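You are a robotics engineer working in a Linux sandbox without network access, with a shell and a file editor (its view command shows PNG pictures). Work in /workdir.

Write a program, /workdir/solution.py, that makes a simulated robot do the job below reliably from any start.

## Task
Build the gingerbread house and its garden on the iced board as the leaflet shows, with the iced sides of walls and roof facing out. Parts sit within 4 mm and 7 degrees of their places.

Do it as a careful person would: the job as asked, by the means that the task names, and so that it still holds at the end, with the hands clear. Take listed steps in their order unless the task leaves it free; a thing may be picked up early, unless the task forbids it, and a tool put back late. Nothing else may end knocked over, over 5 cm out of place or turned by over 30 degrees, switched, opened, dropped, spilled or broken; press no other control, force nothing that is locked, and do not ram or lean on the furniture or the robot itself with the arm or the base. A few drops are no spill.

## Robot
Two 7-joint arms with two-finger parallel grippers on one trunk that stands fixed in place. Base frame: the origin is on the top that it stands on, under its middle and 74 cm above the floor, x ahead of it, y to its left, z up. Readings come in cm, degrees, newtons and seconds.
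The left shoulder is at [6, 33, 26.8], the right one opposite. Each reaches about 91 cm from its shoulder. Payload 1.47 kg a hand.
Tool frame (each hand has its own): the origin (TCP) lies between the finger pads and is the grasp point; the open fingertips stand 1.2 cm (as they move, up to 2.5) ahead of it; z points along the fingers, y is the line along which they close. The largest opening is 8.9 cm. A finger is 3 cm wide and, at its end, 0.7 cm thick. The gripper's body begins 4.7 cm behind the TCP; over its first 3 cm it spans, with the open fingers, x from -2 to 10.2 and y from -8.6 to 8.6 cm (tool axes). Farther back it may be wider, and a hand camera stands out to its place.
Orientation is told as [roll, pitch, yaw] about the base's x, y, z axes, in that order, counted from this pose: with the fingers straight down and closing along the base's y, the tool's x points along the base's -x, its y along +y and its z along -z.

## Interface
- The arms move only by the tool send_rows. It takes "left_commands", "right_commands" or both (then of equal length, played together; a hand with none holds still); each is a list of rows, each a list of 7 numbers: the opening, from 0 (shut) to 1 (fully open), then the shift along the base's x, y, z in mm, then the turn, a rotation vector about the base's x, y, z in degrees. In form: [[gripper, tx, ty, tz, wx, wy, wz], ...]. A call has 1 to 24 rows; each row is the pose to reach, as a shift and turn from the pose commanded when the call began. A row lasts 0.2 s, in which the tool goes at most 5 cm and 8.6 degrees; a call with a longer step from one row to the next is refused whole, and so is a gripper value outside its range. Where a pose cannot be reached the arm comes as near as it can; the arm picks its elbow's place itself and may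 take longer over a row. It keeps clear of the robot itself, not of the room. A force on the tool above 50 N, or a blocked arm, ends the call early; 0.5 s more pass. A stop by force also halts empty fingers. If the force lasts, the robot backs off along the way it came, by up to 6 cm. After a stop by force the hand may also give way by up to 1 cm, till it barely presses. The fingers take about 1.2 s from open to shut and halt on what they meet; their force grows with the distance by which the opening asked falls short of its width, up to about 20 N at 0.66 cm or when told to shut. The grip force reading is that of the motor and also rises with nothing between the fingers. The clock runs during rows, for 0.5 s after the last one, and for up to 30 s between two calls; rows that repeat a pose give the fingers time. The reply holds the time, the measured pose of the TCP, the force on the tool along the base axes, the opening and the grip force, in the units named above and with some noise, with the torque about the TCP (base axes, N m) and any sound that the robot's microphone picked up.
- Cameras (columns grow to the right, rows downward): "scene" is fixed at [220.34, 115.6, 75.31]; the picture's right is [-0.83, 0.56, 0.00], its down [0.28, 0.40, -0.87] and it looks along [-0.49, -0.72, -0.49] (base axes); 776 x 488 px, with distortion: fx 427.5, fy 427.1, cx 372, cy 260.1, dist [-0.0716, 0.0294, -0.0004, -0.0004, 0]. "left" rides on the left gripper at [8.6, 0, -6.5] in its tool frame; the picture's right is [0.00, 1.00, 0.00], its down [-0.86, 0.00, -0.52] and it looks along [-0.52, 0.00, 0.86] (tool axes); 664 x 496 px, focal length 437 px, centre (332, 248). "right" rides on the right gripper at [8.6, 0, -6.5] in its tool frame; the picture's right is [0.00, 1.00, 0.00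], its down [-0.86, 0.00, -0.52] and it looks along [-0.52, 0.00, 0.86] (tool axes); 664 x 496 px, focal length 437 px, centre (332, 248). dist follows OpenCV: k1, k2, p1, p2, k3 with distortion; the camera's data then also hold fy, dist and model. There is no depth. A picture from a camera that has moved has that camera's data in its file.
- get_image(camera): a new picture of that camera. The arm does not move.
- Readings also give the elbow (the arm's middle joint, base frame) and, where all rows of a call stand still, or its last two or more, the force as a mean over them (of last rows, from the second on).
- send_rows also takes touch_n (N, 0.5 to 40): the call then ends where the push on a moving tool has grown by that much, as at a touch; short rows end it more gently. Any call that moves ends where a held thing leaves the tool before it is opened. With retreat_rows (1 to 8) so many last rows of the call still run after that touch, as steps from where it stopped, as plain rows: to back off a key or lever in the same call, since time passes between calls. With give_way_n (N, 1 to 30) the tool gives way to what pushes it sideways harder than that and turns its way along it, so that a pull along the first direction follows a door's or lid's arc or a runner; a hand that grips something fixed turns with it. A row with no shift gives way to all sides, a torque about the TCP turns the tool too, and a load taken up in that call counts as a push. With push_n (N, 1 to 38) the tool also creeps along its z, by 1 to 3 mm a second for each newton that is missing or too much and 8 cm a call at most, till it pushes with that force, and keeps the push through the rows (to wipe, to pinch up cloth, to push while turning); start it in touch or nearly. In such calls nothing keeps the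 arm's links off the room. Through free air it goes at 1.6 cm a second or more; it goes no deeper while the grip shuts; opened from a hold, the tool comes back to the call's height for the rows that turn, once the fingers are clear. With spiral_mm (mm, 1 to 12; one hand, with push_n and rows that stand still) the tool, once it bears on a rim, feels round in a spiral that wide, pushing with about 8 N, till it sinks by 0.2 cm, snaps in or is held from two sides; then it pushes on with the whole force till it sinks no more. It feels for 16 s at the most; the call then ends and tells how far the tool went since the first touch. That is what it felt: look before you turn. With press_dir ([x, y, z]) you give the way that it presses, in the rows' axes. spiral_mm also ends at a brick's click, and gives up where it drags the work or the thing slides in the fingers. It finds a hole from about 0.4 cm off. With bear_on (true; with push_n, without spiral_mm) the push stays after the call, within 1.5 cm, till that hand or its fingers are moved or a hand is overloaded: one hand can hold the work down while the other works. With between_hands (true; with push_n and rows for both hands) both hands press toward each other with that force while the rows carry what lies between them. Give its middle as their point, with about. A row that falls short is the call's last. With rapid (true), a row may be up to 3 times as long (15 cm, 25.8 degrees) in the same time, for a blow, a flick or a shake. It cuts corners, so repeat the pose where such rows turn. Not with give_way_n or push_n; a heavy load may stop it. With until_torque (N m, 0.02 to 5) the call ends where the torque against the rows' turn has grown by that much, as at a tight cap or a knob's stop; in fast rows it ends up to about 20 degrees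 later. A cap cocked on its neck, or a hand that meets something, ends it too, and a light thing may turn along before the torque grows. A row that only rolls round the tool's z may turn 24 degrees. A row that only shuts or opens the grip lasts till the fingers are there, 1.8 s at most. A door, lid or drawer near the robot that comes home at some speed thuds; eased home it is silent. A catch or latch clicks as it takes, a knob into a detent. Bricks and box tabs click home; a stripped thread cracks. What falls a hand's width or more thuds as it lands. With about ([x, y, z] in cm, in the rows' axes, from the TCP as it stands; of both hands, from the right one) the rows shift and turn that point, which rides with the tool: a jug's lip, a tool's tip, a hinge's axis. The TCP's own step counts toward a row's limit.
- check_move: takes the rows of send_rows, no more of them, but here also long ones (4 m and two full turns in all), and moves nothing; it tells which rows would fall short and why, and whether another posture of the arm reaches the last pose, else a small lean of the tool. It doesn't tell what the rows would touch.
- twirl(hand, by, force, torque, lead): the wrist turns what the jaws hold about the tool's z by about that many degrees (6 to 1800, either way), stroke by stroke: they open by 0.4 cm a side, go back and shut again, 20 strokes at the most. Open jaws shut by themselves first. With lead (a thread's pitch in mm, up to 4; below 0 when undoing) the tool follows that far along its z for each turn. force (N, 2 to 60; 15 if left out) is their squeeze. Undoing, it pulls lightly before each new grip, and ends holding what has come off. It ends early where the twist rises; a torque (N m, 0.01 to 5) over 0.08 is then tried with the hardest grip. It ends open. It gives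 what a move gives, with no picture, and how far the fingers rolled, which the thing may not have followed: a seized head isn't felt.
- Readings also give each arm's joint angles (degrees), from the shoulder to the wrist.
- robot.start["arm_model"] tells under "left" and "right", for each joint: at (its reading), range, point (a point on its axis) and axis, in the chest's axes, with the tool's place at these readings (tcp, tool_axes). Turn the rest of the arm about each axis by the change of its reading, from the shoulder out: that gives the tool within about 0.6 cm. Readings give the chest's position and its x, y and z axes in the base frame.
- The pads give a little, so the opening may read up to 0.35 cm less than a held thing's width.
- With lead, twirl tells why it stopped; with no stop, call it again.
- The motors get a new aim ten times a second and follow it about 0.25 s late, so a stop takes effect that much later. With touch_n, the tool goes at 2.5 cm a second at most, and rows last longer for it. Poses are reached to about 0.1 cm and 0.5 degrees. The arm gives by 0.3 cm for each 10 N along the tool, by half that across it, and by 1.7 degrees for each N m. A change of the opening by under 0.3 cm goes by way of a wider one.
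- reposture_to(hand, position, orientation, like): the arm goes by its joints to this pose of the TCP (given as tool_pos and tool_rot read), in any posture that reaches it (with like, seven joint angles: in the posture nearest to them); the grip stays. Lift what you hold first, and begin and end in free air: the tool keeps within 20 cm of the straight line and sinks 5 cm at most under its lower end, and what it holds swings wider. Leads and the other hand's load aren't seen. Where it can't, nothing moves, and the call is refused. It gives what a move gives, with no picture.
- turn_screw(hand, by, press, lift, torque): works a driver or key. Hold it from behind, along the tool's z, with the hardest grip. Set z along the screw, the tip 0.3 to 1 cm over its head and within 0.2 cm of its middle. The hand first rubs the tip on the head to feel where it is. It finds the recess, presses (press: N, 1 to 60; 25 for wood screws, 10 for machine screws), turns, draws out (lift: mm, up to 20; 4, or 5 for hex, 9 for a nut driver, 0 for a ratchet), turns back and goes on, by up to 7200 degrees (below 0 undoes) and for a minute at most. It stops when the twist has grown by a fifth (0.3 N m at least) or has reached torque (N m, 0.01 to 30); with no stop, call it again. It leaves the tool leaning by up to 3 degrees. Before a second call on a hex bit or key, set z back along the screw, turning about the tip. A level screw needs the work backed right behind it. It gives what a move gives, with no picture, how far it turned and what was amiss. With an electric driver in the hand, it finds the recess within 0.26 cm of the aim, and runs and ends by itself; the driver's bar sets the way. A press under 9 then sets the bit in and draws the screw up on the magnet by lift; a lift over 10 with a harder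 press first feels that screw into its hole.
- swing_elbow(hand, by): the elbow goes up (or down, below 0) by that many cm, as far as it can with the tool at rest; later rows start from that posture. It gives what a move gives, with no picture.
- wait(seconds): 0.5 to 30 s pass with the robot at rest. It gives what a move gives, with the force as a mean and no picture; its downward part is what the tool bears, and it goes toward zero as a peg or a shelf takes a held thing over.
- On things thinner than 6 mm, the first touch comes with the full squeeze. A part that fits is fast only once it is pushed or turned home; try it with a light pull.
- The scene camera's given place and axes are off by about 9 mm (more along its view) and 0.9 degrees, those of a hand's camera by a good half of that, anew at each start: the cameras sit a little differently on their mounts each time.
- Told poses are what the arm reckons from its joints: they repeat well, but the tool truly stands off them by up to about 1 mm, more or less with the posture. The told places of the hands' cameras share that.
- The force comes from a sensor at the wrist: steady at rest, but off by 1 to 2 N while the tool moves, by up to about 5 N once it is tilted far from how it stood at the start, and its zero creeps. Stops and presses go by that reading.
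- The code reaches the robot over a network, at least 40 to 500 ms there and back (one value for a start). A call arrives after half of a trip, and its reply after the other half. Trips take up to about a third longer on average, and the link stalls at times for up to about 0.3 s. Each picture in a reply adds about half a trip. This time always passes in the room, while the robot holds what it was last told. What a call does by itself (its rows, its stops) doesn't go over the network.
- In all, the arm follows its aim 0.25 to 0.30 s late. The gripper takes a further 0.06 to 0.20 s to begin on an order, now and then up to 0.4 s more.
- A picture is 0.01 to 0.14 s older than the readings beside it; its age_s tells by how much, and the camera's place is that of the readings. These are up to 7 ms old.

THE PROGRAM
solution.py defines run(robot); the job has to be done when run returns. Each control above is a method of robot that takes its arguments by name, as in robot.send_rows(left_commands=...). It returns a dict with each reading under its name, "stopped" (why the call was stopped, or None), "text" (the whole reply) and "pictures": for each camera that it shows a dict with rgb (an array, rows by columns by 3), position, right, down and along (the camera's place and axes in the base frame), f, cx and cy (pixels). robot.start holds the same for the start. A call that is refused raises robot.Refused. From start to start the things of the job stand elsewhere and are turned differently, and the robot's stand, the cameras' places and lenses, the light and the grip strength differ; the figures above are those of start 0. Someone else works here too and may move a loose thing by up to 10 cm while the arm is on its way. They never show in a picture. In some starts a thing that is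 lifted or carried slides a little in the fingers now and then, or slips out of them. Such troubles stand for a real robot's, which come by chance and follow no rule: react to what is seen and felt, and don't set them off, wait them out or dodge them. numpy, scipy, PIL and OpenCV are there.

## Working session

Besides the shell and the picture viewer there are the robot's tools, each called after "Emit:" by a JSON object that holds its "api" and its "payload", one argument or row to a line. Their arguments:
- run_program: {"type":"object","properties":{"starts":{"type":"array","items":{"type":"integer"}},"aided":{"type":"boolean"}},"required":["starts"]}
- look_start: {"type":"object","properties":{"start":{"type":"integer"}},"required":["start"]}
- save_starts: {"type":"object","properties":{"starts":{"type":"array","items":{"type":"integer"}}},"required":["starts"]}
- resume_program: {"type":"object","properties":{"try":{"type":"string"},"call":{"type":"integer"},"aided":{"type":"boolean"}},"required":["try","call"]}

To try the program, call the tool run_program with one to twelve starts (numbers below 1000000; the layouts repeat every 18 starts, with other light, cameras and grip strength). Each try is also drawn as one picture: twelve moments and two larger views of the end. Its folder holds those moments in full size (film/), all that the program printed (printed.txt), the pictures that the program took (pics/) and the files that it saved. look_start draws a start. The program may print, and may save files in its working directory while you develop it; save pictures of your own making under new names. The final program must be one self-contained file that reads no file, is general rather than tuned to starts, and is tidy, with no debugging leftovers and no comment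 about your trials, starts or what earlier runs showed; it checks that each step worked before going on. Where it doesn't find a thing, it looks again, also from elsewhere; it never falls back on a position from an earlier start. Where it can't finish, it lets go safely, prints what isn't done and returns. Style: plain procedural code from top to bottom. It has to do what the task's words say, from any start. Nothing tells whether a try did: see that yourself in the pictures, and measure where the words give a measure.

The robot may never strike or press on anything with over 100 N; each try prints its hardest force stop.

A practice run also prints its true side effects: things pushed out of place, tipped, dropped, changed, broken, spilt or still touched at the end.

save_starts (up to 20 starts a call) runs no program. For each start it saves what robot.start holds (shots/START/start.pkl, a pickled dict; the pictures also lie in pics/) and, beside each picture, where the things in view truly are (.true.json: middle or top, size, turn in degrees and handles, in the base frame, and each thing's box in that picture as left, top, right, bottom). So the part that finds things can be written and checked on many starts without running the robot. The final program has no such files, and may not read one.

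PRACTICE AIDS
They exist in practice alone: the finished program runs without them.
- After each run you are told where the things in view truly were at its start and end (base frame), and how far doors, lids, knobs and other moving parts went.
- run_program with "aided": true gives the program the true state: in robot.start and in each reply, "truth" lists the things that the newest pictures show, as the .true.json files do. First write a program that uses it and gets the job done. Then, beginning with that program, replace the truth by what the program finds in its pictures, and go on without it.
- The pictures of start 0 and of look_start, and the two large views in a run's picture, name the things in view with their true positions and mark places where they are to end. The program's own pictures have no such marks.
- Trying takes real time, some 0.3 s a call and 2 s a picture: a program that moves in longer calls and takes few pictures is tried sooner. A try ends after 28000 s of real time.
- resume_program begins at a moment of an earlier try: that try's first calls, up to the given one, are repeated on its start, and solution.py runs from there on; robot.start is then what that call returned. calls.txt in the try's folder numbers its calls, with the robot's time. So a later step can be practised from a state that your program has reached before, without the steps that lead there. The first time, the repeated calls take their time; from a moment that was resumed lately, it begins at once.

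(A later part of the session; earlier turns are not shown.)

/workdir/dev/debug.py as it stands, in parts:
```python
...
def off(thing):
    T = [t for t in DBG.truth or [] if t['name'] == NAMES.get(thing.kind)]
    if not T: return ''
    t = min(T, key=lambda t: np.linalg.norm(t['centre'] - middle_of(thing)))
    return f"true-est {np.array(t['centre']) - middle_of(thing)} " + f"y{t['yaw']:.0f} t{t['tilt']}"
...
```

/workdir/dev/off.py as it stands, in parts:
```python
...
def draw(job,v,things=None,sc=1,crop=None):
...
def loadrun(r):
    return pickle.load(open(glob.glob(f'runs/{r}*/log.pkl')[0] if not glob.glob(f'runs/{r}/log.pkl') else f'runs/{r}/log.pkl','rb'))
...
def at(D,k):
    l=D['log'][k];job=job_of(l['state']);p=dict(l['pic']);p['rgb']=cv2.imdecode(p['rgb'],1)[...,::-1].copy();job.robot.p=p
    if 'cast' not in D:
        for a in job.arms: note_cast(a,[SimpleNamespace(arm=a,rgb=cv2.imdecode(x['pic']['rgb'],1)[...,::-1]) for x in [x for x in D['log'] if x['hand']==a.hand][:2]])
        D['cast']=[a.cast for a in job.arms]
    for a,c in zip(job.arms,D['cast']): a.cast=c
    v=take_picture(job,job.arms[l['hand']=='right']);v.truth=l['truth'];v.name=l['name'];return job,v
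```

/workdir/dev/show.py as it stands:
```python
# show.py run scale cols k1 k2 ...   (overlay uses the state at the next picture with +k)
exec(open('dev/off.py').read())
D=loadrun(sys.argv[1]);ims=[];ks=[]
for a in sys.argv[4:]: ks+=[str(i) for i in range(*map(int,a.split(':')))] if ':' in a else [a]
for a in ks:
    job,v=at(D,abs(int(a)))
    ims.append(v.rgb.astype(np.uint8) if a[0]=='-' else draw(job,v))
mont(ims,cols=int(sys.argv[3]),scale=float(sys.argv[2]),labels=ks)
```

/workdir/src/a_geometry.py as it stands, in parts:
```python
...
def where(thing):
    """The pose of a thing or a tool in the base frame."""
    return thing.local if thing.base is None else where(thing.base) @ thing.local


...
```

```bash
cd /workdir && python3 dev/show.py 037_start74 0.6 4 45 46 50 49 52 51 54 53 56 55 57 58 && cat dev/off.py && cat src/c_vision.py
```

```text
import sys,time; sys.path.insert(0,'dev')
from util import *
import glob
for f in sorted(glob.glob('src/*.py')): exec(open(f).read())
np.set_printoptions(precision=2,suppress=True,linewidth=170)
class Fake:
    def get_image(self,camera): return dict(pictures={camera:self.p})
def mkjob(d):
    job=SimpleNamespace(robot=Fake(),arms=[load_arm(d,h) for h in('left','right')],things=[]);note_readings(job,d);return job
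def mkview(job,l):
    p=dict(l['pic']);p['rgb']=cv2.imdecode(p['rgb'],1);job.robot.p=p
    arm=job.arms[l['hand']=='right'];arm.gap=l['gap'];arm.local=l['tool'];arm.posture=l['q']
    v=take_picture(job,arm);v.name=l['name'];return v
def yaw(T): return angle_about(Z,X,T[:3,0])
def draw(job,v,things=None,sc=1,crop=None):
    im=cv2.resize(v.rgb.astype(np.uint8),None,fx=sc,fy=sc,interpolation=cv2.INTER_CUBIC)
    for t in things or job.things:
        if t.kind in('trunk','clutter','room'):continue
        P=carry(where(t),next(edges_of(v,t,3.5)))
        P=P[~hidden(v.eye,P,things_but(job,t)+v.hands)]
        for q in (project(v,P)+.5)*sc-.5:
            if abs(q).max()<5000: cv2.circle(im,tuple(np.round(q).astype(int).tolist()),1 if sc>1 else 0,(0,0,255),-1)
    if crop:
        q=((project(v,point_of(where(things[0]),things[0].shape.middle)))*sc).astype(int);q=np.clip(q,crop,np.array(im.shape[1::-1])-crop)
        im=im[q[1]-crop:q[1]+crop,q[0]-crop:q[0]+crop]
    return im
def loadrun(r):
    return pickle.load(open(glob.glob(f'runs/{r}*/log.pkl')[0] if not glob.glob(f'runs/{r}/log.pkl') else f'runs/{r}/log.pkl','rb'))
def job_of(st):
    job=SimpleNamespace(robot=Fake(),arms=[SimpleNamespace(**a) for a in st['arms']],things=[],large={})
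    for k,l,b,p,lost in st['things']:
        t=add_thing(job,k,l.copy());t.lost=lost
        if p: t.place=[s for s in leaflet_steps() if s.name==p][0]
        if k in PATTERNS: job.large[k]=t
    for t,(k,l,b,p,lost) in zip(job.things,st['things']): t.base=None if b is None else job.arms[b=='right'] if isinstance(b,str) else job.things[b]
    job.board=job.large.get("board");job.trunk=job.things[0];return job
def at(D,k):
    l=D['log'][k];job=job_of(l['state']);p=dict(l['pic']);p['rgb']=cv2.imdecode(p['rgb'],1)[...,::-1].copy();job.robot.p=p
    if 'cast' not in D:
        for a in job.arms: note_cast(a,[SimpleNamespace(arm=a,rgb=cv2.imdecode(x['pic']['rgb'],1)[...,::-1]) for x in [x for x in D['log'] if x['hand']==a.hand][:2]])
        D['cast']=[a.cast for a in job.arms]
    for a,c in zip(job.arms,D['cast']): a.cast=c
    v=take_picture(job,job.arms[l['hand']=='right']);v.truth=l['truth'];v.name=l['name'];return job,v
# ---------------------------------------------------------------- pictures

@lru_cache(maxsize=None)
def hand_shape(gap):
    return shape(dark=finger_pieces(gap) + HAND_BODY[:2])


def take_picture(job, arm):
    picture = job.robot.get_image(camera=arm.hand)["pictures"][arm.hand]
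    told = told_camera(picture)
    hands = [SimpleNamespace(shape=hand_shape(round(one.gap, 1)), base=None, local=where(one)) for one in job.arms]
    view = SimpleNamespace(arm=arm, told=told, eye=told @ arm.mount_error, hands=hands,
                           rgb=np.asarray(picture["rgb"], np.uint8), focal=picture["f"],
                           centre=np.array([picture["cx"], picture["cy"]]) - 0.5)
    note_background(job, view)
    return view


def note_background(job, view):
    """Marks where a view shows known things, and where these are white or wooden."""
    view.covered, view.maps = silhouettes(view, job.things, 4), {}
    view.whites = silhouettes(view, [thing for thing in job.things if thing.kind in ("board", "leaflet")], 2)
    view.woods = silhouettes(view, [thing for thing in job.things if thing.kind in PACKED])


def project(view, points, eye=None):
    """The pixels at which points of the base frame show."""
    eye = view.eye if eye is None else eye
    seen = (points - eye[:3, 3]) @ eye[:3, :3]
    return seen[..., :2] / np.maximum(seen[..., 2:], 0.5) * view.focal + view.centre


def on_plane(view, pixel, height):
    ray = view.eye[:3, :3] @ np.r_[(pixel - view.centre) / view.focal, 1]
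    return view.eye[:3, 3] + ray * (height - view.eye[2, 3]) / min(ray[2], -0.05)


def sample(image, pixels):
    """The values of an image at a grid of pixels; zero outside."""
    return cv2.remap(image, np.asarray(pixels, np.float32), None, cv2.INTER_LINEAR)


def in_picture(view, pixels, margin=0):
    return ((pixels >= margin) & (pixels <= np.array(view.rgb.shape[1::-1]) - 1 - margin)).all(-1)


def blur(image, sigma):
    return cv2.GaussianBlur(image, (0, 0), sigma)


def morph(image, operation, size, outline=cv2.MORPH_RECT):
    return cv2.morphologyEx(image, operation, cv2.getStructuringElement(outline, (int(size) | 1,) * 2))


def bridged(image, length):
    """A map from 0 to 1 with the straight gaps up to a length filled."""
    image, half, results = morph(np.uint8(255 * image), cv2.MORPH_DILATE, 3), int(length / 2), []
    for end in np.round(ring(half, count=24)[:12, :2]).astype(int):
        line = cv2.line(np.zeros((2 * half + 1,) * 2, np.uint8), (half + end).tolist(), (half - end).tolist(), 1)
        results.append(cv2.morphologyEx(image, cv2.MORPH_CLOSE, line | line[::-1, ::-1]))
    return np.max(results, 0) / 255


def ramp(values, zero, one):
    return np.clip((values - zero) / (one - zero), 0, 1)


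def silhouettes(view, things, widened=0):
    """A mask of the pixels that the things cover."""
    mask = np.zeros(view.rgb.shape[:2], np.uint8)
    for thing in things:
        for piece in thing.shape.pieces:
            corners = carry(where(thing), piece.corners)
            if ((corners - view.eye[:3, 3]) @ view.eye[:3, 2]).min() > 1:
                cv2.fillConvexPoly(mask, cv2.convexHull(project(view, corners).round().astype(np.int32)), 1)
    return morph(mask, cv2.MORPH_DILATE, 2 * widened) > 0


def hidden(eye, points, things, margin=0.0):
    """Which points can't be seen from the eye because one of the things is in the way."""
    result = np.zeros(len(points), bool)
    for thing in things:
        to_thing = inverse(where(thing))
        starts, end = carry(to_thing, points), point_of(to_thing, eye[:3, 3])
        for piece in thing.shape.pieces:
            outside = starts @ piece.planes[:, :3].T + piece.planes[:, 3] - margin
            rate = (end - starts) @ piece.planes[:, :3].T + 1e-9
            enters = np.where(rate < 0, -outside / rate, 0).max(1)
            leaves = np.where(rate > 0, -outside / rate, 1).min(1)
            result |= np.maximum(enters, 0.005) < leaves
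    return result


def table_light(light, bare, size):
    """How light the bare table is round each pixel."""
    level = np.median(light[bare]) if bare.mean() > 0.01 else 5.1
    bare, window = np.float32(bare & (light > level - 0.25)), (int(size), int(size))
    return level + cv2.blur(np.minimum(light - level, 0.2) * bare, window) / (cv2.blur(bare, window) + 0.05)


def note_cast(arm, views):
    """Finds the colour cast of a hand's camera. In wide views, the commonest light colour is grey."""
    logs = np.log(np.vstack([blur(np.float32(view.rgb), 1.5).reshape(-1, 3) for view in views if view.arm is arm]) + 8)
    tints = -np.diff(logs[(logs.mean(1) > 4.8) & (logs.max(1) < 5.55)], axis=1)
    counts = blur(np.histogram2d(*tints.T, np.linspace(-0.405, 0.405, 82))[0], 2.5)
    reddish, yellowish = np.array(np.unravel_index(counts.argmax(), counts.shape)) / 100 - 0.4
    arm.cast = np.array([reddish, 0, -yellowish]) - (reddish - yellowish) / 3


def balanced(view):
    """The logarithms of red, green and blue without the camera's cast. A channel at its limit is the strongest."""
    rgb = blur(np.float32(view.rgb), 0.8)
    logs = np.log(rgb + 8) - np.float32(view.arm.cast)
    return np.moveaxis(logs + ramp(rgb, 247, 253) * (logs.max(2, keepdims=True) - logs), 2, 0)


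def colour_map(view, colour):
    """For each pixel, from 0 to 1, how much it looks like one of the kit's colours."""
    if not view.maps:
        red, green, blue = balanced(view)
        light = (red + green + blue) / 3
        grey = (np.abs(red - green) < 0.15) & (np.abs(green - blue) < 0.15) & (light > 4.6)
        cast = [np.median(tint[grey]) if grey.mean() > 0.03 else 0 for tint in (red - green, green - blue)]
        reddish, yellowish = red - green - cast[0], green - blue - cast[1]
        plain, lit = ramp(np.hypot(reddish, yellowish), 0.35, 0.15), ramp(np.maximum(red, green), 3.4, 3.8)
        per_cm = view.focal * -min(view.eye[2, 2], -0.5) / max(view.eye[2, 3] - 2, 12)
        bright = ramp(light - table_light(light, grey & ~view.covered, 9 * per_cm), 0.08, 0.22) * plain
        bright[view.whites] *= 0.3
        doubtful = plain * np.where(view.whites | view.woods, 0.85, 0.4)
        stripes = ramp(reddish - 2 * np.abs(yellowish), 0.04, 0.16) * ramp(red, 4.6, 5.0)
        redder, yellower = (tint - morph(tint, cv2.MORPH_OPEN, 7) for tint in (reddish, yellowish))
        spiral = ramp(redder - 1.5 * yellower, 0.03, 0.09) * ramp(red, 4.4, 4.7) * (yellowish < 0.25)
        paper = morph(blue, cv2.MORPH_CLOSE, 5 * per_cm)
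        hole = ramp(paper - blue, 0.3, 1.1)
        baked = ramp(reddish + 0.15 * (red - 5), 0.35, 0.47) * ramp(yellowish - 0.4 * reddish, 0.0, 0.15)
        maps = dict(
            brown=baked * ramp(reddish, 0.95, 0.75), orange=baked * ramp(red, 4.5, 4.8),
            white=np.maximum(bright, doubtful * ramp(light, 4.5, 4.8)),
            wood=ramp(np.abs(reddish) + np.abs(yellowish), 0.2, 0.55) * lit,
            green=ramp(-reddish, 0.05, 0.35) * lit,
            red=ramp(reddish - 0.5 * np.abs(yellowish), 0.2, 0.4) * ramp(yellowish, -0.3, -0.1) * ramp(red, 3.9, 4.3),
            purple=ramp(-yellowish, 0.0, 0.4) * ramp(reddish, 0.1, 0.3) * lit,
            stripes=stripes, hole=hole, ink=hole * ramp(paper, 4.7, 5.1),
            candy=np.max([bright, morph(stripes, cv2.MORPH_CLOSE, 0.5 * per_cm),
                          bridged(spiral, 2.2 * per_cm) * np.maximum(doubtful, spiral)], 0))
        view.maps = {name: np.uint8(255 * image + 0.5) for name, image in maps.items()}
    return np.float32(view.maps[colour]) / 255


# ---------------------------------------------------------------- fitting shapes to pictures

def edges_near(view, points, normals, inside, reach):
    """Looks along each normal for the place where the map `inside` falls off.

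    Gives a mask of the points for which there is one, and the pixels of the edges.
    """
    steps = np.arange(-reach - 3, reach + 3.01, 0.5)
    start, rows = project(view, points), np.arange(len(points))
    lines = start[:, None] + normals[:, None] * steps[:, None]
    values = cv2.blur(sample(inside, lines), (3, 1))
    fall = values[:, :-12] + values[:, 3:-9] - values[:, 9:-3] - values[:, 12:]
    rough = np.argmax(fall * (1 - 0.5 * (steps[6:-6] / reach) ** 2), axis=1)
    shades = cv2.GaussianBlur(sample(np.float32(view.rgb), lines), (9, 1), 1.5)
    change = np.linalg.norm(np.gradient(shades, axis=1), axis=2)
    peak = rough + 2 + np.argmax(change[rows[:, None], rough[:, None] + np.arange(2, 11)], axis=1)
    before, at, after = (change[rows, peak + k] for k in (-1, 0, 1))
    fine = steps[peak] + np.clip(0.25 * (after - before) / np.maximum(2 * at - before - after, 1e-3), -0.5, 0.5)
    found = (fall[rows, rough] > 0.6) & in_picture(view, lines).all(1)
    return found, start + normals * fine[:, None]


def outline(view, form, frame, spacing):
    """Points of a shape on its outline in a view, with outward normals in the picture and colours."""
    points, normals, colours = [np.zeros((0, 3))], [np.zeros((0, 2))], []
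    for piece in form.pieces:
        pixels = project(view, carry(frame, piece.corners))
        order = cv2.convexHull(pixels.astype(np.float32), returnPoints=False)[:, 0]
        order = np.r_[order, order[0]]
        sides = np.diff(pixels[order], axis=0)
        way = np.r_[0, np.cumsum(np.linalg.norm(sides, axis=1))]
        marks = np.arange(1, way[-1], max(spacing, way[-1] / 250))
        points.append(np.transpose([np.interp(marks, way, column) for column in piece.corners[order].T]))
        normals.append(unit(sides[np.searchsorted(way, marks) - 1][:, ::-1] * (1, -1)))
        colours += [piece.colour] * len(marks)
    points, normals = np.vstack(points), np.vstack(normals)
    beside = carry(frame, points) + 0.1 * normals @ view.eye[:3, :2].T
    beyond = beside + 20 * unit(beside - view.eye[:3, 3])
    colours, free = np.array(colours), ~hidden(view.eye, beside, [SimpleNamespace(shape=form, base=None, local=frame)])
    for colour in set(colours):
        alike = SimpleNamespace(pieces=[piece for piece in form.pieces if piece.colour == colour])
        free &= (colours != colour) | ~hidden(view.eye, beyond, [SimpleNamespace(shape=alike, base=None, local=frame)])
    return points[free], normals[free], colours[free]


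def rims(holes, slots=()):
    """Points on the rims of holes and slots, with their outward directions."""
    points, outward = [], []
    for x, y, diameter in holes:
        points += list(ring(diameter / 2, DECK, 16) + (x, y, 0))
        outward += list(ring(1, count=16))
    for (x, y, *size), (across, along), side in product(slots, ((X, Y), (Y, X)), (-1, 1)):
        half = np.r_[size, 0] / 2
        for way in np.linspace(0.22 - half @ along, half @ along - 0.22, int(3 + 2 * half @ along)):
            points.append((x, y, DECK) + side * across * half + way * along)
            outward.append(side * across)
    return np.array(points), np.array(outward)


RIMS = {"board": (*rims(HOLES, SLOTS), "ink"), "garden rack": (*rims(CANE_HOLES["garden rack"]), "hole")}


def edges_of(view, thing, spacing):
    """The outline of a thing and the rims cut in it. The board's iced outline is too uneven to count."""
    frame = where(thing)
    edges = [] if thing.kind == "board" else [outline(view, thing.shape, frame, spacing)]
    if thing.kind in RIMS:
        points, outward, colour = RIMS[thing.kind]
        along = project(view, carry(frame, points + 0.01 * np.cross(outward, Z))) - project(view, carry(frame, points))
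        edges.append((points, unit(along[:, ::-1] * (1, -1)), np.full(len(points), colour)))
    return map(np.concatenate, zip(*edges))


def lookalikes(job, thing):
    """The things against which a baked part has no outline, among them the insides of the board's slots."""
    baked = [one for one in job.things if one.shape.pieces[0].colour in ("brown", "orange")]
    if all(one is not thing for one in baked):
        return []
    return [one for one in baked if one is not thing] + [SimpleNamespace(shape=CUTS, base=job.board, local=np.eye(4))]


def edge_marks(job, view, thing, reach):
    """The edges of a thing that a view shows near where its record has them.

    A close view counts as if it were taken from farther away, as the camera's place is not exact.
    """
    zoom = 1 if thing.kind in DECKS else np.clip(24 / np.linalg.norm(middle_of(thing) - view.eye[:3, 3]), 1, 2.5)
    points, normals, colours = edges_of(view, thing, 3.5 * zoom)
    placed, reach = carry(where(thing), points), round(reach * zoom)
    visible = in_picture(view, project(view, placed), reach + 3)
    column, row = (project(view, placed) + 3 * normals)[visible].round().astype(int).T
    white_on_white = (colours[visible] == "white") & view.whites[row, column]
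    visible[visible] = ~(white_on_white | silhouettes(view, lookalikes(job, thing), 3)[row, column])
    visible[visible] = ~hidden(view.eye, placed[visible], things_but(job, thing), 0.12)
    visible[visible] = ~hidden(view.eye, placed[visible], view.hands, 0.12)
    found, pixels = np.zeros(len(points), bool), np.zeros((len(points), 2))
    for colour in set(colours[visible]):
        these = visible & (colours == colour)
        found[these], pixels[these] = edges_near(view, placed[these], normals[these], colour_map(view, colour), reach)
    return SimpleNamespace(view=view, points=placed[found], pixels=pixels[found], normals=normals[found] / zoom,
                           sought=visible.sum())


def misses(marks, motion=np.eye(4), eye=None):
    """By how many pixels the model's edges, after a motion, lie outside the ones that were seen."""
    return ((project(marks.view, carry(motion, marks.points), eye) - marks.pixels) * marks.normals).sum(1)


def agreement(job, views, things, within=1.8):
    """How many of the edge points in sight lie where the records have them, out of how many, and their share."""
    seen = [edge_marks(job, view, thing, within + 1.2) for view in views for thing in things]
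    count = sum((1 / (1 + (misses(marks) / within) ** 4)).sum() for marks in seen)
    sought = sum(marks.sought for marks in seen)
    return SimpleNamespace(count=count, sought=sought, share=count / max(sought, 15))


def fit(job, views, thing, leeway, reaches=(8, 5, 3), riders=(), axes=np.eye(3), pivot=None):
    """Moves the record of a thing onto its edges in the views, and tells how well they agree.

    The leeway is how far it may be off along and about the given axes. Riders move with it.
    Each view may show it a little fatter or thinner than it is.
    """
    start, pivot = where(thing), thing.shape.middle if pivot is None else pivot

    def moved(x):
        change = x[:6] * leeway
        return nudged(start, np.r_[axes @ change[:3], axes @ change[3:]], pivot)

    def residuals(x, seen, undo):
        motion = moved(x) @ undo
        return np.concatenate([misses(marks, motion) + 0.4 * x[6 + k] for k, marks in seen])

    x = np.zeros(6 + len(views))
    for reach in reaches:
        seen = [(k, edge_marks(job, view, one, reach)) for k, view in enumerate(views) for one in (thing, *riders)]
        x = solve(residuals, x, reach / 4, seen, inverse(where(thing)))
        note_pose(thing, moved(x), thing.base)
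    return agreement(job, views, (thing, *riders))


def solve(residuals, x, scale, *arguments):
    """Least squares that discounts outliers and holds each unknown to about one unit."""
    for _ in range(6):
        now = residuals(x, *arguments)
        slopes = np.transpose([(residuals(x + 1e-3 * step, *arguments) - now) / 1e-3 for step in np.eye(len(x))])
        weighted = slopes.T / (scale ** 2 + now ** 2)
        x = x - np.linalg.solve(weighted @ slopes + np.eye(len(x)), weighted @ now + x)
    return x


def evidence(job, views, part):
    """For each view and colour of a part: from -1 to 1, how much each pixel speaks for the part being there."""
    maps = []
    for view in views:
        others = [thing for thing in things_but(job, part) if thing.kind not in DECKS]
        free = ~silhouettes(view, others + lookalikes(job, part) + view.hands, 3)
        for colour in sorted(set(part.shape.facets.colours)):
            filled = morph(colour_map(view, colour), cv2.MORPH_CLOSE, 5)
            maps.append((view, colour, np.float32((2 * filled - 1) * free)))
    return maps


def likeness(maps, form, frames):
    """For many poses of a shape: how much of its colours the views show where it would be."""
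    facet, scores = form.facets, 0.0
    for view, colour, image in maps:
        these = facet.colours == colour
        points = carry(frames, facet.points[these])
        normals = facet.normals[these] @ np.swapaxes(frames[:, :3, :3], 1, 2)
        facing = np.maximum((unit(view.eye[:3, 3] - points) * normals).sum(2), 0)
        scores += (sample(image, project(view, points)) * facing).sum(1)
    return 4 * scores / len(facet.points) / len(maps) * len(set(facet.colours))


def search(maps, form, guesses, leeway, axes=np.eye(3), keep=4):
    """The likeliest poses of a shape, best first, by refining the best guesses in ever smaller steps."""
    guesses, random, found = np.array(guesses), np.random.default_rng(0), []
    scores = np.concatenate([likeness(maps, form, some) for some in np.array_split(guesses, len(guesses) // 300 + 1)])
    for _ in range(min(keep, len(guesses))):
        best = guesses[np.argmax(scores)]
        scores[(guesses[:, :3, :3] * best[:3, :3]).sum((1, 2)) > 2.6] -= 1
        for scale in 0.8 ** np.arange(12):
            changes = random.normal(size=(50, 6)) * leeway * scale
            changes[0] = 0
            changes = np.c_[changes[:, :3] @ axes.T, changes[:, 3:] @ axes.T]
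            tried = likeness(maps, form, nudged(best, changes, form.middle))
            best = nudged(best, changes[np.argsort(-tried)[:4]].mean(0), form.middle)
        found.append((likeness(maps, form, best[None])[0], best))
    return sorted(found, key=lambda entry: -entry[0])


def calibrate(job, arm, views):
    """Finds how a hand's camera really sits, from views of the board with the wrist turned."""
    start_board, start_error = where(job.board), arm.mount_error

    def unpack(x):
        return (nudged(start_board, x[:6] * (1, 1, 0.01, 0.02, 0.02, 3)),
                start_error @ nudged(np.eye(4), x[6:12] * (0.5, 0.5, 0.5, 1, 1, 1)))

    def residuals(x, seen, undo):
        board, error = unpack(x)
        return np.concatenate([misses(marks, board @ back, marks.view.told @ error) + 0.3 * x[12]
                               for marks, back in zip(seen, undo)])

    seen, undo = [], []
    for view in views:
        job.board.local = locate([view], board_pattern(), start_board)[1]
        if fit(job, [view], job.board, (1, 1, 0.5, 1, 1, 3), (6, 4, 3)).share > 0.5:
            seen.append(edge_marks(job, view, job.board, 3))
            undo.append(inverse(job.board.local))
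    job.board.local = start_board
    if len(seen) < 3:
        return False
    x = np.zeros(13)
    for scale in (10, 1):
        x = solve(residuals, x, scale, seen, undo)
    job.board.local, arm.mount_error = unpack(x)
    return np.median(np.abs(residuals(x, seen, undo))) < 0.7


# ---------------------------------------------------------------- finding the large things

PLAN_CORNER, PLAN_SIZE, PLAN_SCALE = np.array([-20, -100]), (120, 200), 2.5


def plan_view(views, colour, height):
    """A colour's map as seen from straight above at a height: rows along x, columns along y."""
    cells = np.indices((np.array(PLAN_SIZE) * PLAN_SCALE).astype(int)).transpose(1, 2, 0) / PLAN_SCALE + PLAN_CORNER
    points = np.dstack([cells, np.full(cells.shape[:2], height)])
    total, weight = 0.0, 1e-3
    for view in views:
        pixels, free = project(view, points), np.float32(~silhouettes(view, view.hands, 25))
        total = total + sample(blur(colour_map(view, colour), 1.5) * free, pixels)
        weight = weight + sample(free, pixels)
    return total / weight


def locate(views, pattern, near=None):
    """The score and the pose on the table at which a pattern matches the views best.

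    A pattern is a list of layers: a colour, a height, spots that have the colour, spots that don't.
    """
    plans = [blur(plan_view(views, colour, height), 0.8) for colour, height, _, _ in pattern]
    radius = int(max(np.linalg.norm(np.r_[have, lack], axis=1).max() for _, _, have, lack in pattern) * PLAN_SCALE) + 2
    yaws = np.arange(0, 360, 4) if near is None else angle_about(Z, X, near[:3, 0]) + np.arange(-4, 5, 2)
    best = (-np.inf, None)
    for yaw in yaws:
        score = 0.0
        for plan, (_, _, have, lack) in zip(plans, pattern):
            kernel = np.zeros((2 * radius + 1,) * 2, np.float32)
            for spots, sign in ((have, 1), (lack, -1)):
                cells = np.round(spots @ spin(Z, yaw)[:2, :2].T * PLAN_SCALE).astype(int) + radius
                np.add.at(kernel, tuple(cells.T), sign / len(spots) / len(pattern))
            score = score + cv2.filter2D(plan, -1, kernel, borderType=cv2.BORDER_CONSTANT)
        if score.max() > best[0]:
            cell = np.array(np.unravel_index(score.argmax(), score.shape))
            best = (score.max(), shift(*(cell / PLAN_SCALE + PLAN_CORNER)) @ turn(Z, yaw))
    return best


def patch(x, y, width, depth, spacing=0.4):
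    return np.array(list(product(np.linspace(x - width / 2, x + width / 2, int(width / spacing) + 2),
                                 np.linspace(y - depth / 2, y + depth / 2, int(depth / spacing) + 2))))


def surround(x, y, width, depth, by):
    spots = patch(0, 0, width + 2 * by, depth + 2 * by)
    return spots[(np.abs(spots) > (width / 2, depth / 2)).any(1)] + (x, y)


def board_pattern():
    cuts = SLOTS + [(x, y, 0.85 * diameter, 0.85 * diameter) for x, y, diameter in HOLES]
    return [("ink", DECK, np.vstack([patch(x, y, w - 0.3, d - 0.3) for x, y, w, d in cuts]),
             np.vstack([surround(x, y, w + 1, d + 1, 1.2) for x, y, w, d in cuts]))]


def rack_pattern(kind):
    width, depth, _ = SHAPES[kind].high - SHAPES[kind].low
    packed = [(SHAPES[part], x, y) for part, x, y, _ in PACKED[kind]]
    layers = [("wood", DECK, surround(0, 0, width - 6, depth - 6, 2.7), surround(0, 0, width + 1, depth + 1, 1.5))]
    for colour in sorted({form.pieces[0].colour for form, _, _ in packed} & {"brown", "green", "purple"}):
        cuts = [(x, y, form.high[0], form.high[1]) for form, x, y in packed if form.pieces[0].colour == colour]
        layers.append((colour, 3.2, np.vstack([patch(*cut) for cut in cuts]), patch(0, 0, width, depth, 1.0)))
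    return layers


def leaflet_pattern():
    """The title and the rows of drawings, by their height on the sheet, their middles and their width."""
    rows = [(4.5, (-16.2, -2.5, 11.9), 2.5), (13.5, (-16, 0, 8.2, 16.2), 2.0), (22, (-7.3, 0.3, 8, 16), 2.0),
            (28.4, (-14, -6, 2, 7), 6.0)]
    layers = []
    for height, middles, width in rows:
        _, y, z = point_of(LEAFLET_SHEET, (0, 0, height))
        blanks = (14, 17, 19) if height > 27 else (-10, 5.5, 18.5) if height < 9 else (-20.3, -12, -4, 4, 12)
        layers.append(("ink", z, np.vstack([patch(x, y, width, 0.5) for x in middles]),
                       np.vstack([patch(x, y, 0.8, 1.0) for x in blanks])))
    return layers


PATTERNS = {"leaflet": (leaflet_pattern(), 0.3), "board": (board_pattern(), 0.2),
            "house rack": (rack_pattern("house rack"), 0.45), "garden rack": (rack_pattern("garden rack"), 0.5)}
```

View /workdir/v/m.png

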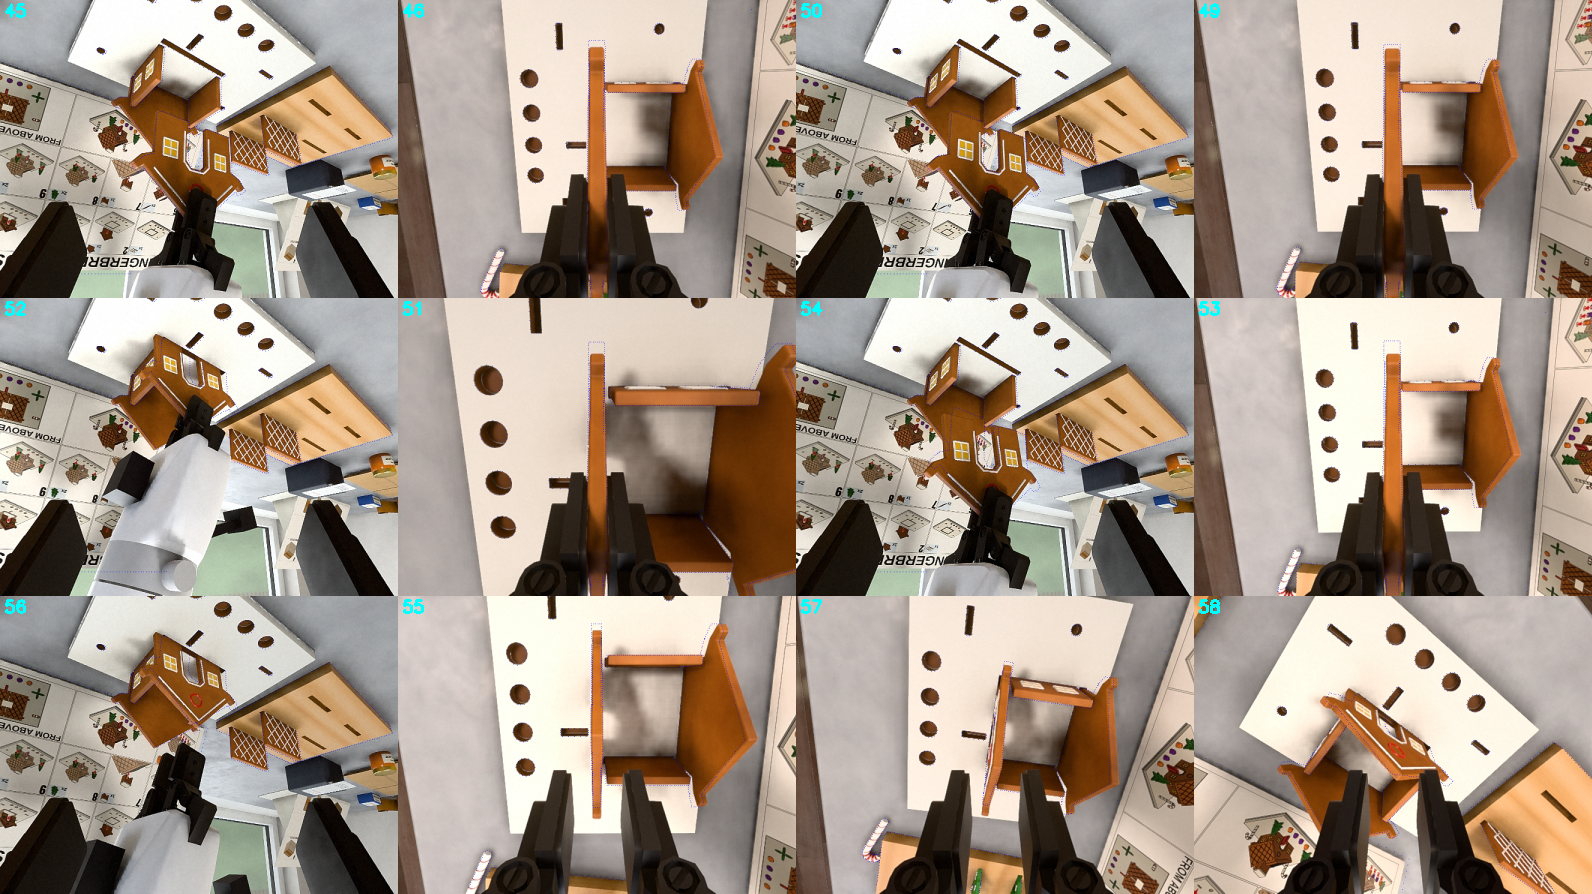

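```bash
cd /workdir && cat > dev/t50.py <<'EOF'
exec(open('dev/off.py').read())
D=loadrun('037_start74')
ims=[]
for k in (45,46,54,53):
    job,v=at(D,k)
    part=[t for t in job.things if t.kind=='front gable'][0]
    print(k,v.name,v.arm.hand,part.local[:3,3],where(part)[:3,3])
    ims.append(draw(job,v,[part],sc=3,crop=400))
im=np.vstack([np.hstack(ims[:2]),np.hstack(ims[2:])])
cv2.imwrite('v/m.png',im[...,::-1])
EOF
OMP_NUM_THREADS=1 python3 dev/t50.py; cat src/a_geometry.py | sed -n 130,278p
```

```text
45 look_at left [-2.61  0.   10.06] [45.78 -7.22 11.82]
46 put right [-2.61  0.   10.06] [45.78 -7.22 11.82]
54 look_anew left [-2.75 -0.01 10.22] [45.77 -7.14 11.65]
53 look_anew right [-2.75 -0.01 10.22] [45.77 -7.14 11.65]
        n = int(1.5 * max(np.linalg.norm([a - b, b - c, c - a], axis=1)) / spacing) + 1
        i, j = np.triu_indices(n + 1)
        points.append(a + np.outer(i / n, b - a) + np.outer(1 - j / n, c - a))
    points = np.vstack(points)
    return np.vstack([corners, points[np.unique(np.round(points / spacing), axis=0, return_index=True)[1]]])


def facets(pieces, count=500):
    """Points spread evenly over the outside of the pieces, each with its normal and its colour."""
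    triangles, normals, colours = [], [], []
    for piece in pieces:
        hull = ConvexHull(piece.corners)
        triangles += list(piece.corners[hull.simplices])
        normals += list(hull.equations[:, :3])
        colours += [piece.colour] * len(hull.simplices)
    a, b, c = np.swapaxes(triangles, 0, 1)
    areas = np.cumsum(np.linalg.norm(np.cross(b - a, c - a), axis=1))
    steps = np.arange(count) + 0.5
    k = np.searchsorted(areas, steps / count * areas[-1])
    u, v = np.sqrt(steps * 0.7549 % 1)[:, None], (steps * 0.5698 % 1)[:, None]
    points, normals = a[k] + u * (b[k] - a[k] + v * (c[k] - b[k])), np.array(normals)[k]
    outside = np.all([depth_in(piece, points + 0.03 * normals) < 0 for piece in pieces], axis=0)
    return SimpleNamespace(points=points[outside], normals=normals[outside], colours=np.array(colours)[k][outside])


def depth_in(piece, points):
    """How deep the points lie in a convex piece; below zero outside."""
    return -(points @ piece.bounds[:, :3].T + piece.bounds[:, 3]).max(1)


def shape(**coloured_pieces):
    """A rigid shape made of convex pieces, listed by their colours."""
    pieces = []
    for colour, corner_sets in coloured_pieces.items():
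        for corners in corner_sets:
            planes = np.unique(np.round(ConvexHull(corners).equations, 4), axis=0)
            bounds = np.r_[planes, np.c_[COMPASS, -(corners @ COMPASS.T).max(0)]]
            pieces.append(SimpleNamespace(colour=colour, corners=corners, planes=planes, bounds=bounds))
    corners = np.vstack([piece.corners for piece in pieces])
    low, high = corners.min(0), corners.max(0)
    spacing = max(0.35, (high - low).max() / 28)
    return SimpleNamespace(pieces=pieces, corners=corners, low=low, high=high, middle=(low + high) / 2,
                           skin=np.vstack([skin(piece.corners, spacing) for piece in pieces]), facets=facets(pieces))


def gable(*lower_outlines):
    return plate(0.7, *lower_outlines, whole([(6.2, 5.5), (5.94, 6.22), (0, 11.2)]),
                 *pair([(5.94, 6.22), (6.25, 5.3), (7.05, 6.3), (6.45, 6.83)]))


def cane_pieces():
    radius, bend, height = 0.48, 1.03, 6.6
    rings = [carry(shift(bend, 0, height) @ turn(Y, angle) @ shift(-bend), ring(radius, count=12))
             for angle in np.linspace(0, 192, 9)]
    shaft = np.vstack([ring(radius - 0.12), ring(radius, 0.15), ring(radius, height)])
    return [shaft] + [np.vstack(ends) for ends in zip(rings, rings[1:])]


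DECKS = ("board", "house rack", "garden rack")
DECK = 1.8          # height of the board and of the racks
SLOT_FLOOR = 0.6    # height of the bottom of their slots
PITCH = 40.0        # slope of the roof
LEAFLET_SHEET = shift(z=0.5) @ turn(X, -30)

SHAPES = {
    "trunk": shape(dark=[box((-13, 4.3), (-5, 5), (0, 10)), box((-4, 2), (-2.5, 2.5), (10, 100)),
                         box((-60, -15), (-150, 150), (0, 150))]),   # with the unseen room behind it
    "room": shape(dark=[box((-150, 150), (42, 100), (0, 150))]),     # the unseen room behind the leaflet
    "clutter": shape(dark=[box((-60, -17), (-15, 15), (0, 16))]),   # whatever stands beyond the house rack
    "board": shape(white=[box((-13, 13), (-10, 10), (0, DECK))]),
    "house rack": shape(wood=[box((-14, 14), (-11.5, 11.5), (0, DECK))]),
    "garden rack": shape(wood=[box((-13.5, 13.5), (-11.5, 11.5), (0, DECK))]),
    "leaflet": shape(white=[carry(LEAFLET_SHEET, box((-21.5, 21.5), (-0.5, 1), (-0.5, 30.5))),
                            np.r_[box((-18, 18), (2, 21), (0,)), box((-18, 18), (12,), (20,))]]),
    "back gable": shape(brown=gable(whole([(5, 0), (5, 4.75)]), whole([(5, 4.75), (6.25, 5.3), (6.2, 5.5)]))),
    "front gable": shape(brown=gable(*pair([(1.3, 0), (5, 0), (5, 4.75), (1.3, 4.75)]),
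                                     *pair([(1.3, 4.75), (5, 4.75), (6.25, 5.3), (6.2, 5.5), (0.8, 5.5)]))),
    "wall": shape(brown=plate(0.7, whole([(3.4, 0), (3.4, 6.4)]))),
    "roof": shape(brown=plate(0.7, whole([(5.5, 0), (5.5, 7.6)]))),
    "door": shape(red=plate(0.7, whole([(1.3, 0), (1.3, 4.4), (0.75, 5.2)]))),
    "chimney": shape(brown=plate(2.4, *pair([(0, 1.13), (1.35, 0), (1.8, 0), (1.8, 3.6), (0, 3.6)])),
                     white=plate(2.6, whole([(1.9, 3.6), (1.9, 4.0), (1.8, 4.1)]))),
    "tree foot": shape(green=plate(0.6, whole([(1.2, 0), (1.2, 1.3)]), whole([(2.33, 1.3), (1.45, 3.15)]),
                                   whole([(1.82, 3.15), (1.58, 3.65)]),
                                   *pair([(0.35, 3.65), (1.58, 3.65), (1.07, 4.7), (0.35, 4.7)]),
                                   *pair([(0.35, 4.7), (1.33, 4.7), (0.7, 6.0), (0.38, 6.0)]))),
    "tree tip": shape(green=plate(0.6, *pair([(0.35, 0), (2.35, 0), (1.45, 1.9), (0.35, 1.9)]),
                                  *pair([(0.35, 1.9), (1.82, 1.9), (1.58, 2.4), (0.35, 2.4)]),
                                  whole([(1.58, 2.4), (1.07, 3.42)]), whole([(1.35, 3.42), (0.03, 6.25)]))),
    "cane": shape(candy=cane_pieces()),
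}
GUMDROP = np.vstack([ring(0.8), ring(0.9, 0.12), ring(0.9, 2.1), ring(0.75, 2.6), ring(0.42, 2.9)])
SHAPES["purple gumdrop"], SHAPES["orange gumdrop"] = shape(purple=[GUMDROP]), shape(orange=[GUMDROP])

# The board's slots (x, y, length along x, length along y) and round holes (x, y, diameter).
SLOTS = [(0, 7.75, 10.1, 0.8), (0, -0.55, 10.1, 0.8), (-4.65, 3.6, 0.8, 6.9), (4.65, 3.6, 0.8, 6.9),
         (1.8, -2.7, 0.8, 2.7), (-9.5, -4.4, 2.5, 0.7), (9.5, -4.4, 2.5, 0.7)]
HOLES = [(-10.2, 5.6, 1.03), (10.2, 5.6, 1.03)] + [(x, -7.7, 1.9) for x in (-5.4, -1.8, 1.8, 5.4)]
CUTS = shape(brown=[box((x - w / 2, x + w / 2), (y - d / 2, y + d / 2), (DECK - 0.02, DECK))
                    for x, y, w, d in SLOTS + [(*hole, hole[2]) for hole in HOLES]])

# What each rack is cut to hold, and where.
PACKED = {
    "house rack": [("back gable", -7, 9, SLOT_FLOOR), ("front gable", -7, 1.5, SLOT_FLOOR),
                   ("wall", -7, -6.5, SLOT_FLOOR), ("wall", 7, -6.5, SLOT_FLOOR),
                   ("roof", 7, 1.5, SLOT_FLOOR), ("roof", 7, 9, SLOT_FLOOR)],
    "garden rack": [("door", 3.5, 2, SLOT_FLOOR),
                    ("tree foot", -9.5, 2.5, SLOT_FLOOR), ("tree foot", -3, 2.5, SLOT_FLOOR),
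                    ("tree tip", -9.5, 8.5, SLOT_FLOOR), ("tree tip", -3, 8.5, SLOT_FLOOR),
                    ("purple gumdrop", -9, -6.5, DECK), ("orange gumdrop", -3, -6.5, DECK),
                    ("purple gumdrop", 3, -6.5, DECK), ("orange gumdrop", 9, -6.5, DECK)],
}
CANE_HOLES = {"garden rack": [(9.5, 8.5, 1.03), (4, 8.5, 1.03)], "board": HOLES[:2]}
FREE_SPOTS = [("garden rack", (9.5, 1, DECK)), ("house rack", (0, -2.5, DECK)), ("garden rack", (-4, 0, DECK))]


def add_thing(job, kind, local, base=None):
    thing = SimpleNamespace(kind=kind, shape=SHAPES[kind], base=base, local=local, place=None, lost=False,
                            failed_holds=[])
    job.things.append(thing)
    return thing


def where(thing):
    """The pose of a thing or a tool in the base frame."""
    return thing.local if thing.base is None else where(thing.base) @ thing.local


def middle_of(thing):
    return point_of(where(thing), thing.shape.middle)


def note_pose(thing, frame, base):
    """Records where a thing is, and what it moves along with."""
    thing.base, thing.local = base, frame if base is None else inverse(where(base)) @ frame


def in_hand(part):
    return hasattr(part.base, "hand")


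def things_on(job, base):
    return [thing for thing in job.things if thing.base is base]


def things_but(job, *left_out):
    return [thing for thing in job.things if all(thing is not other for other in left_out)]
```

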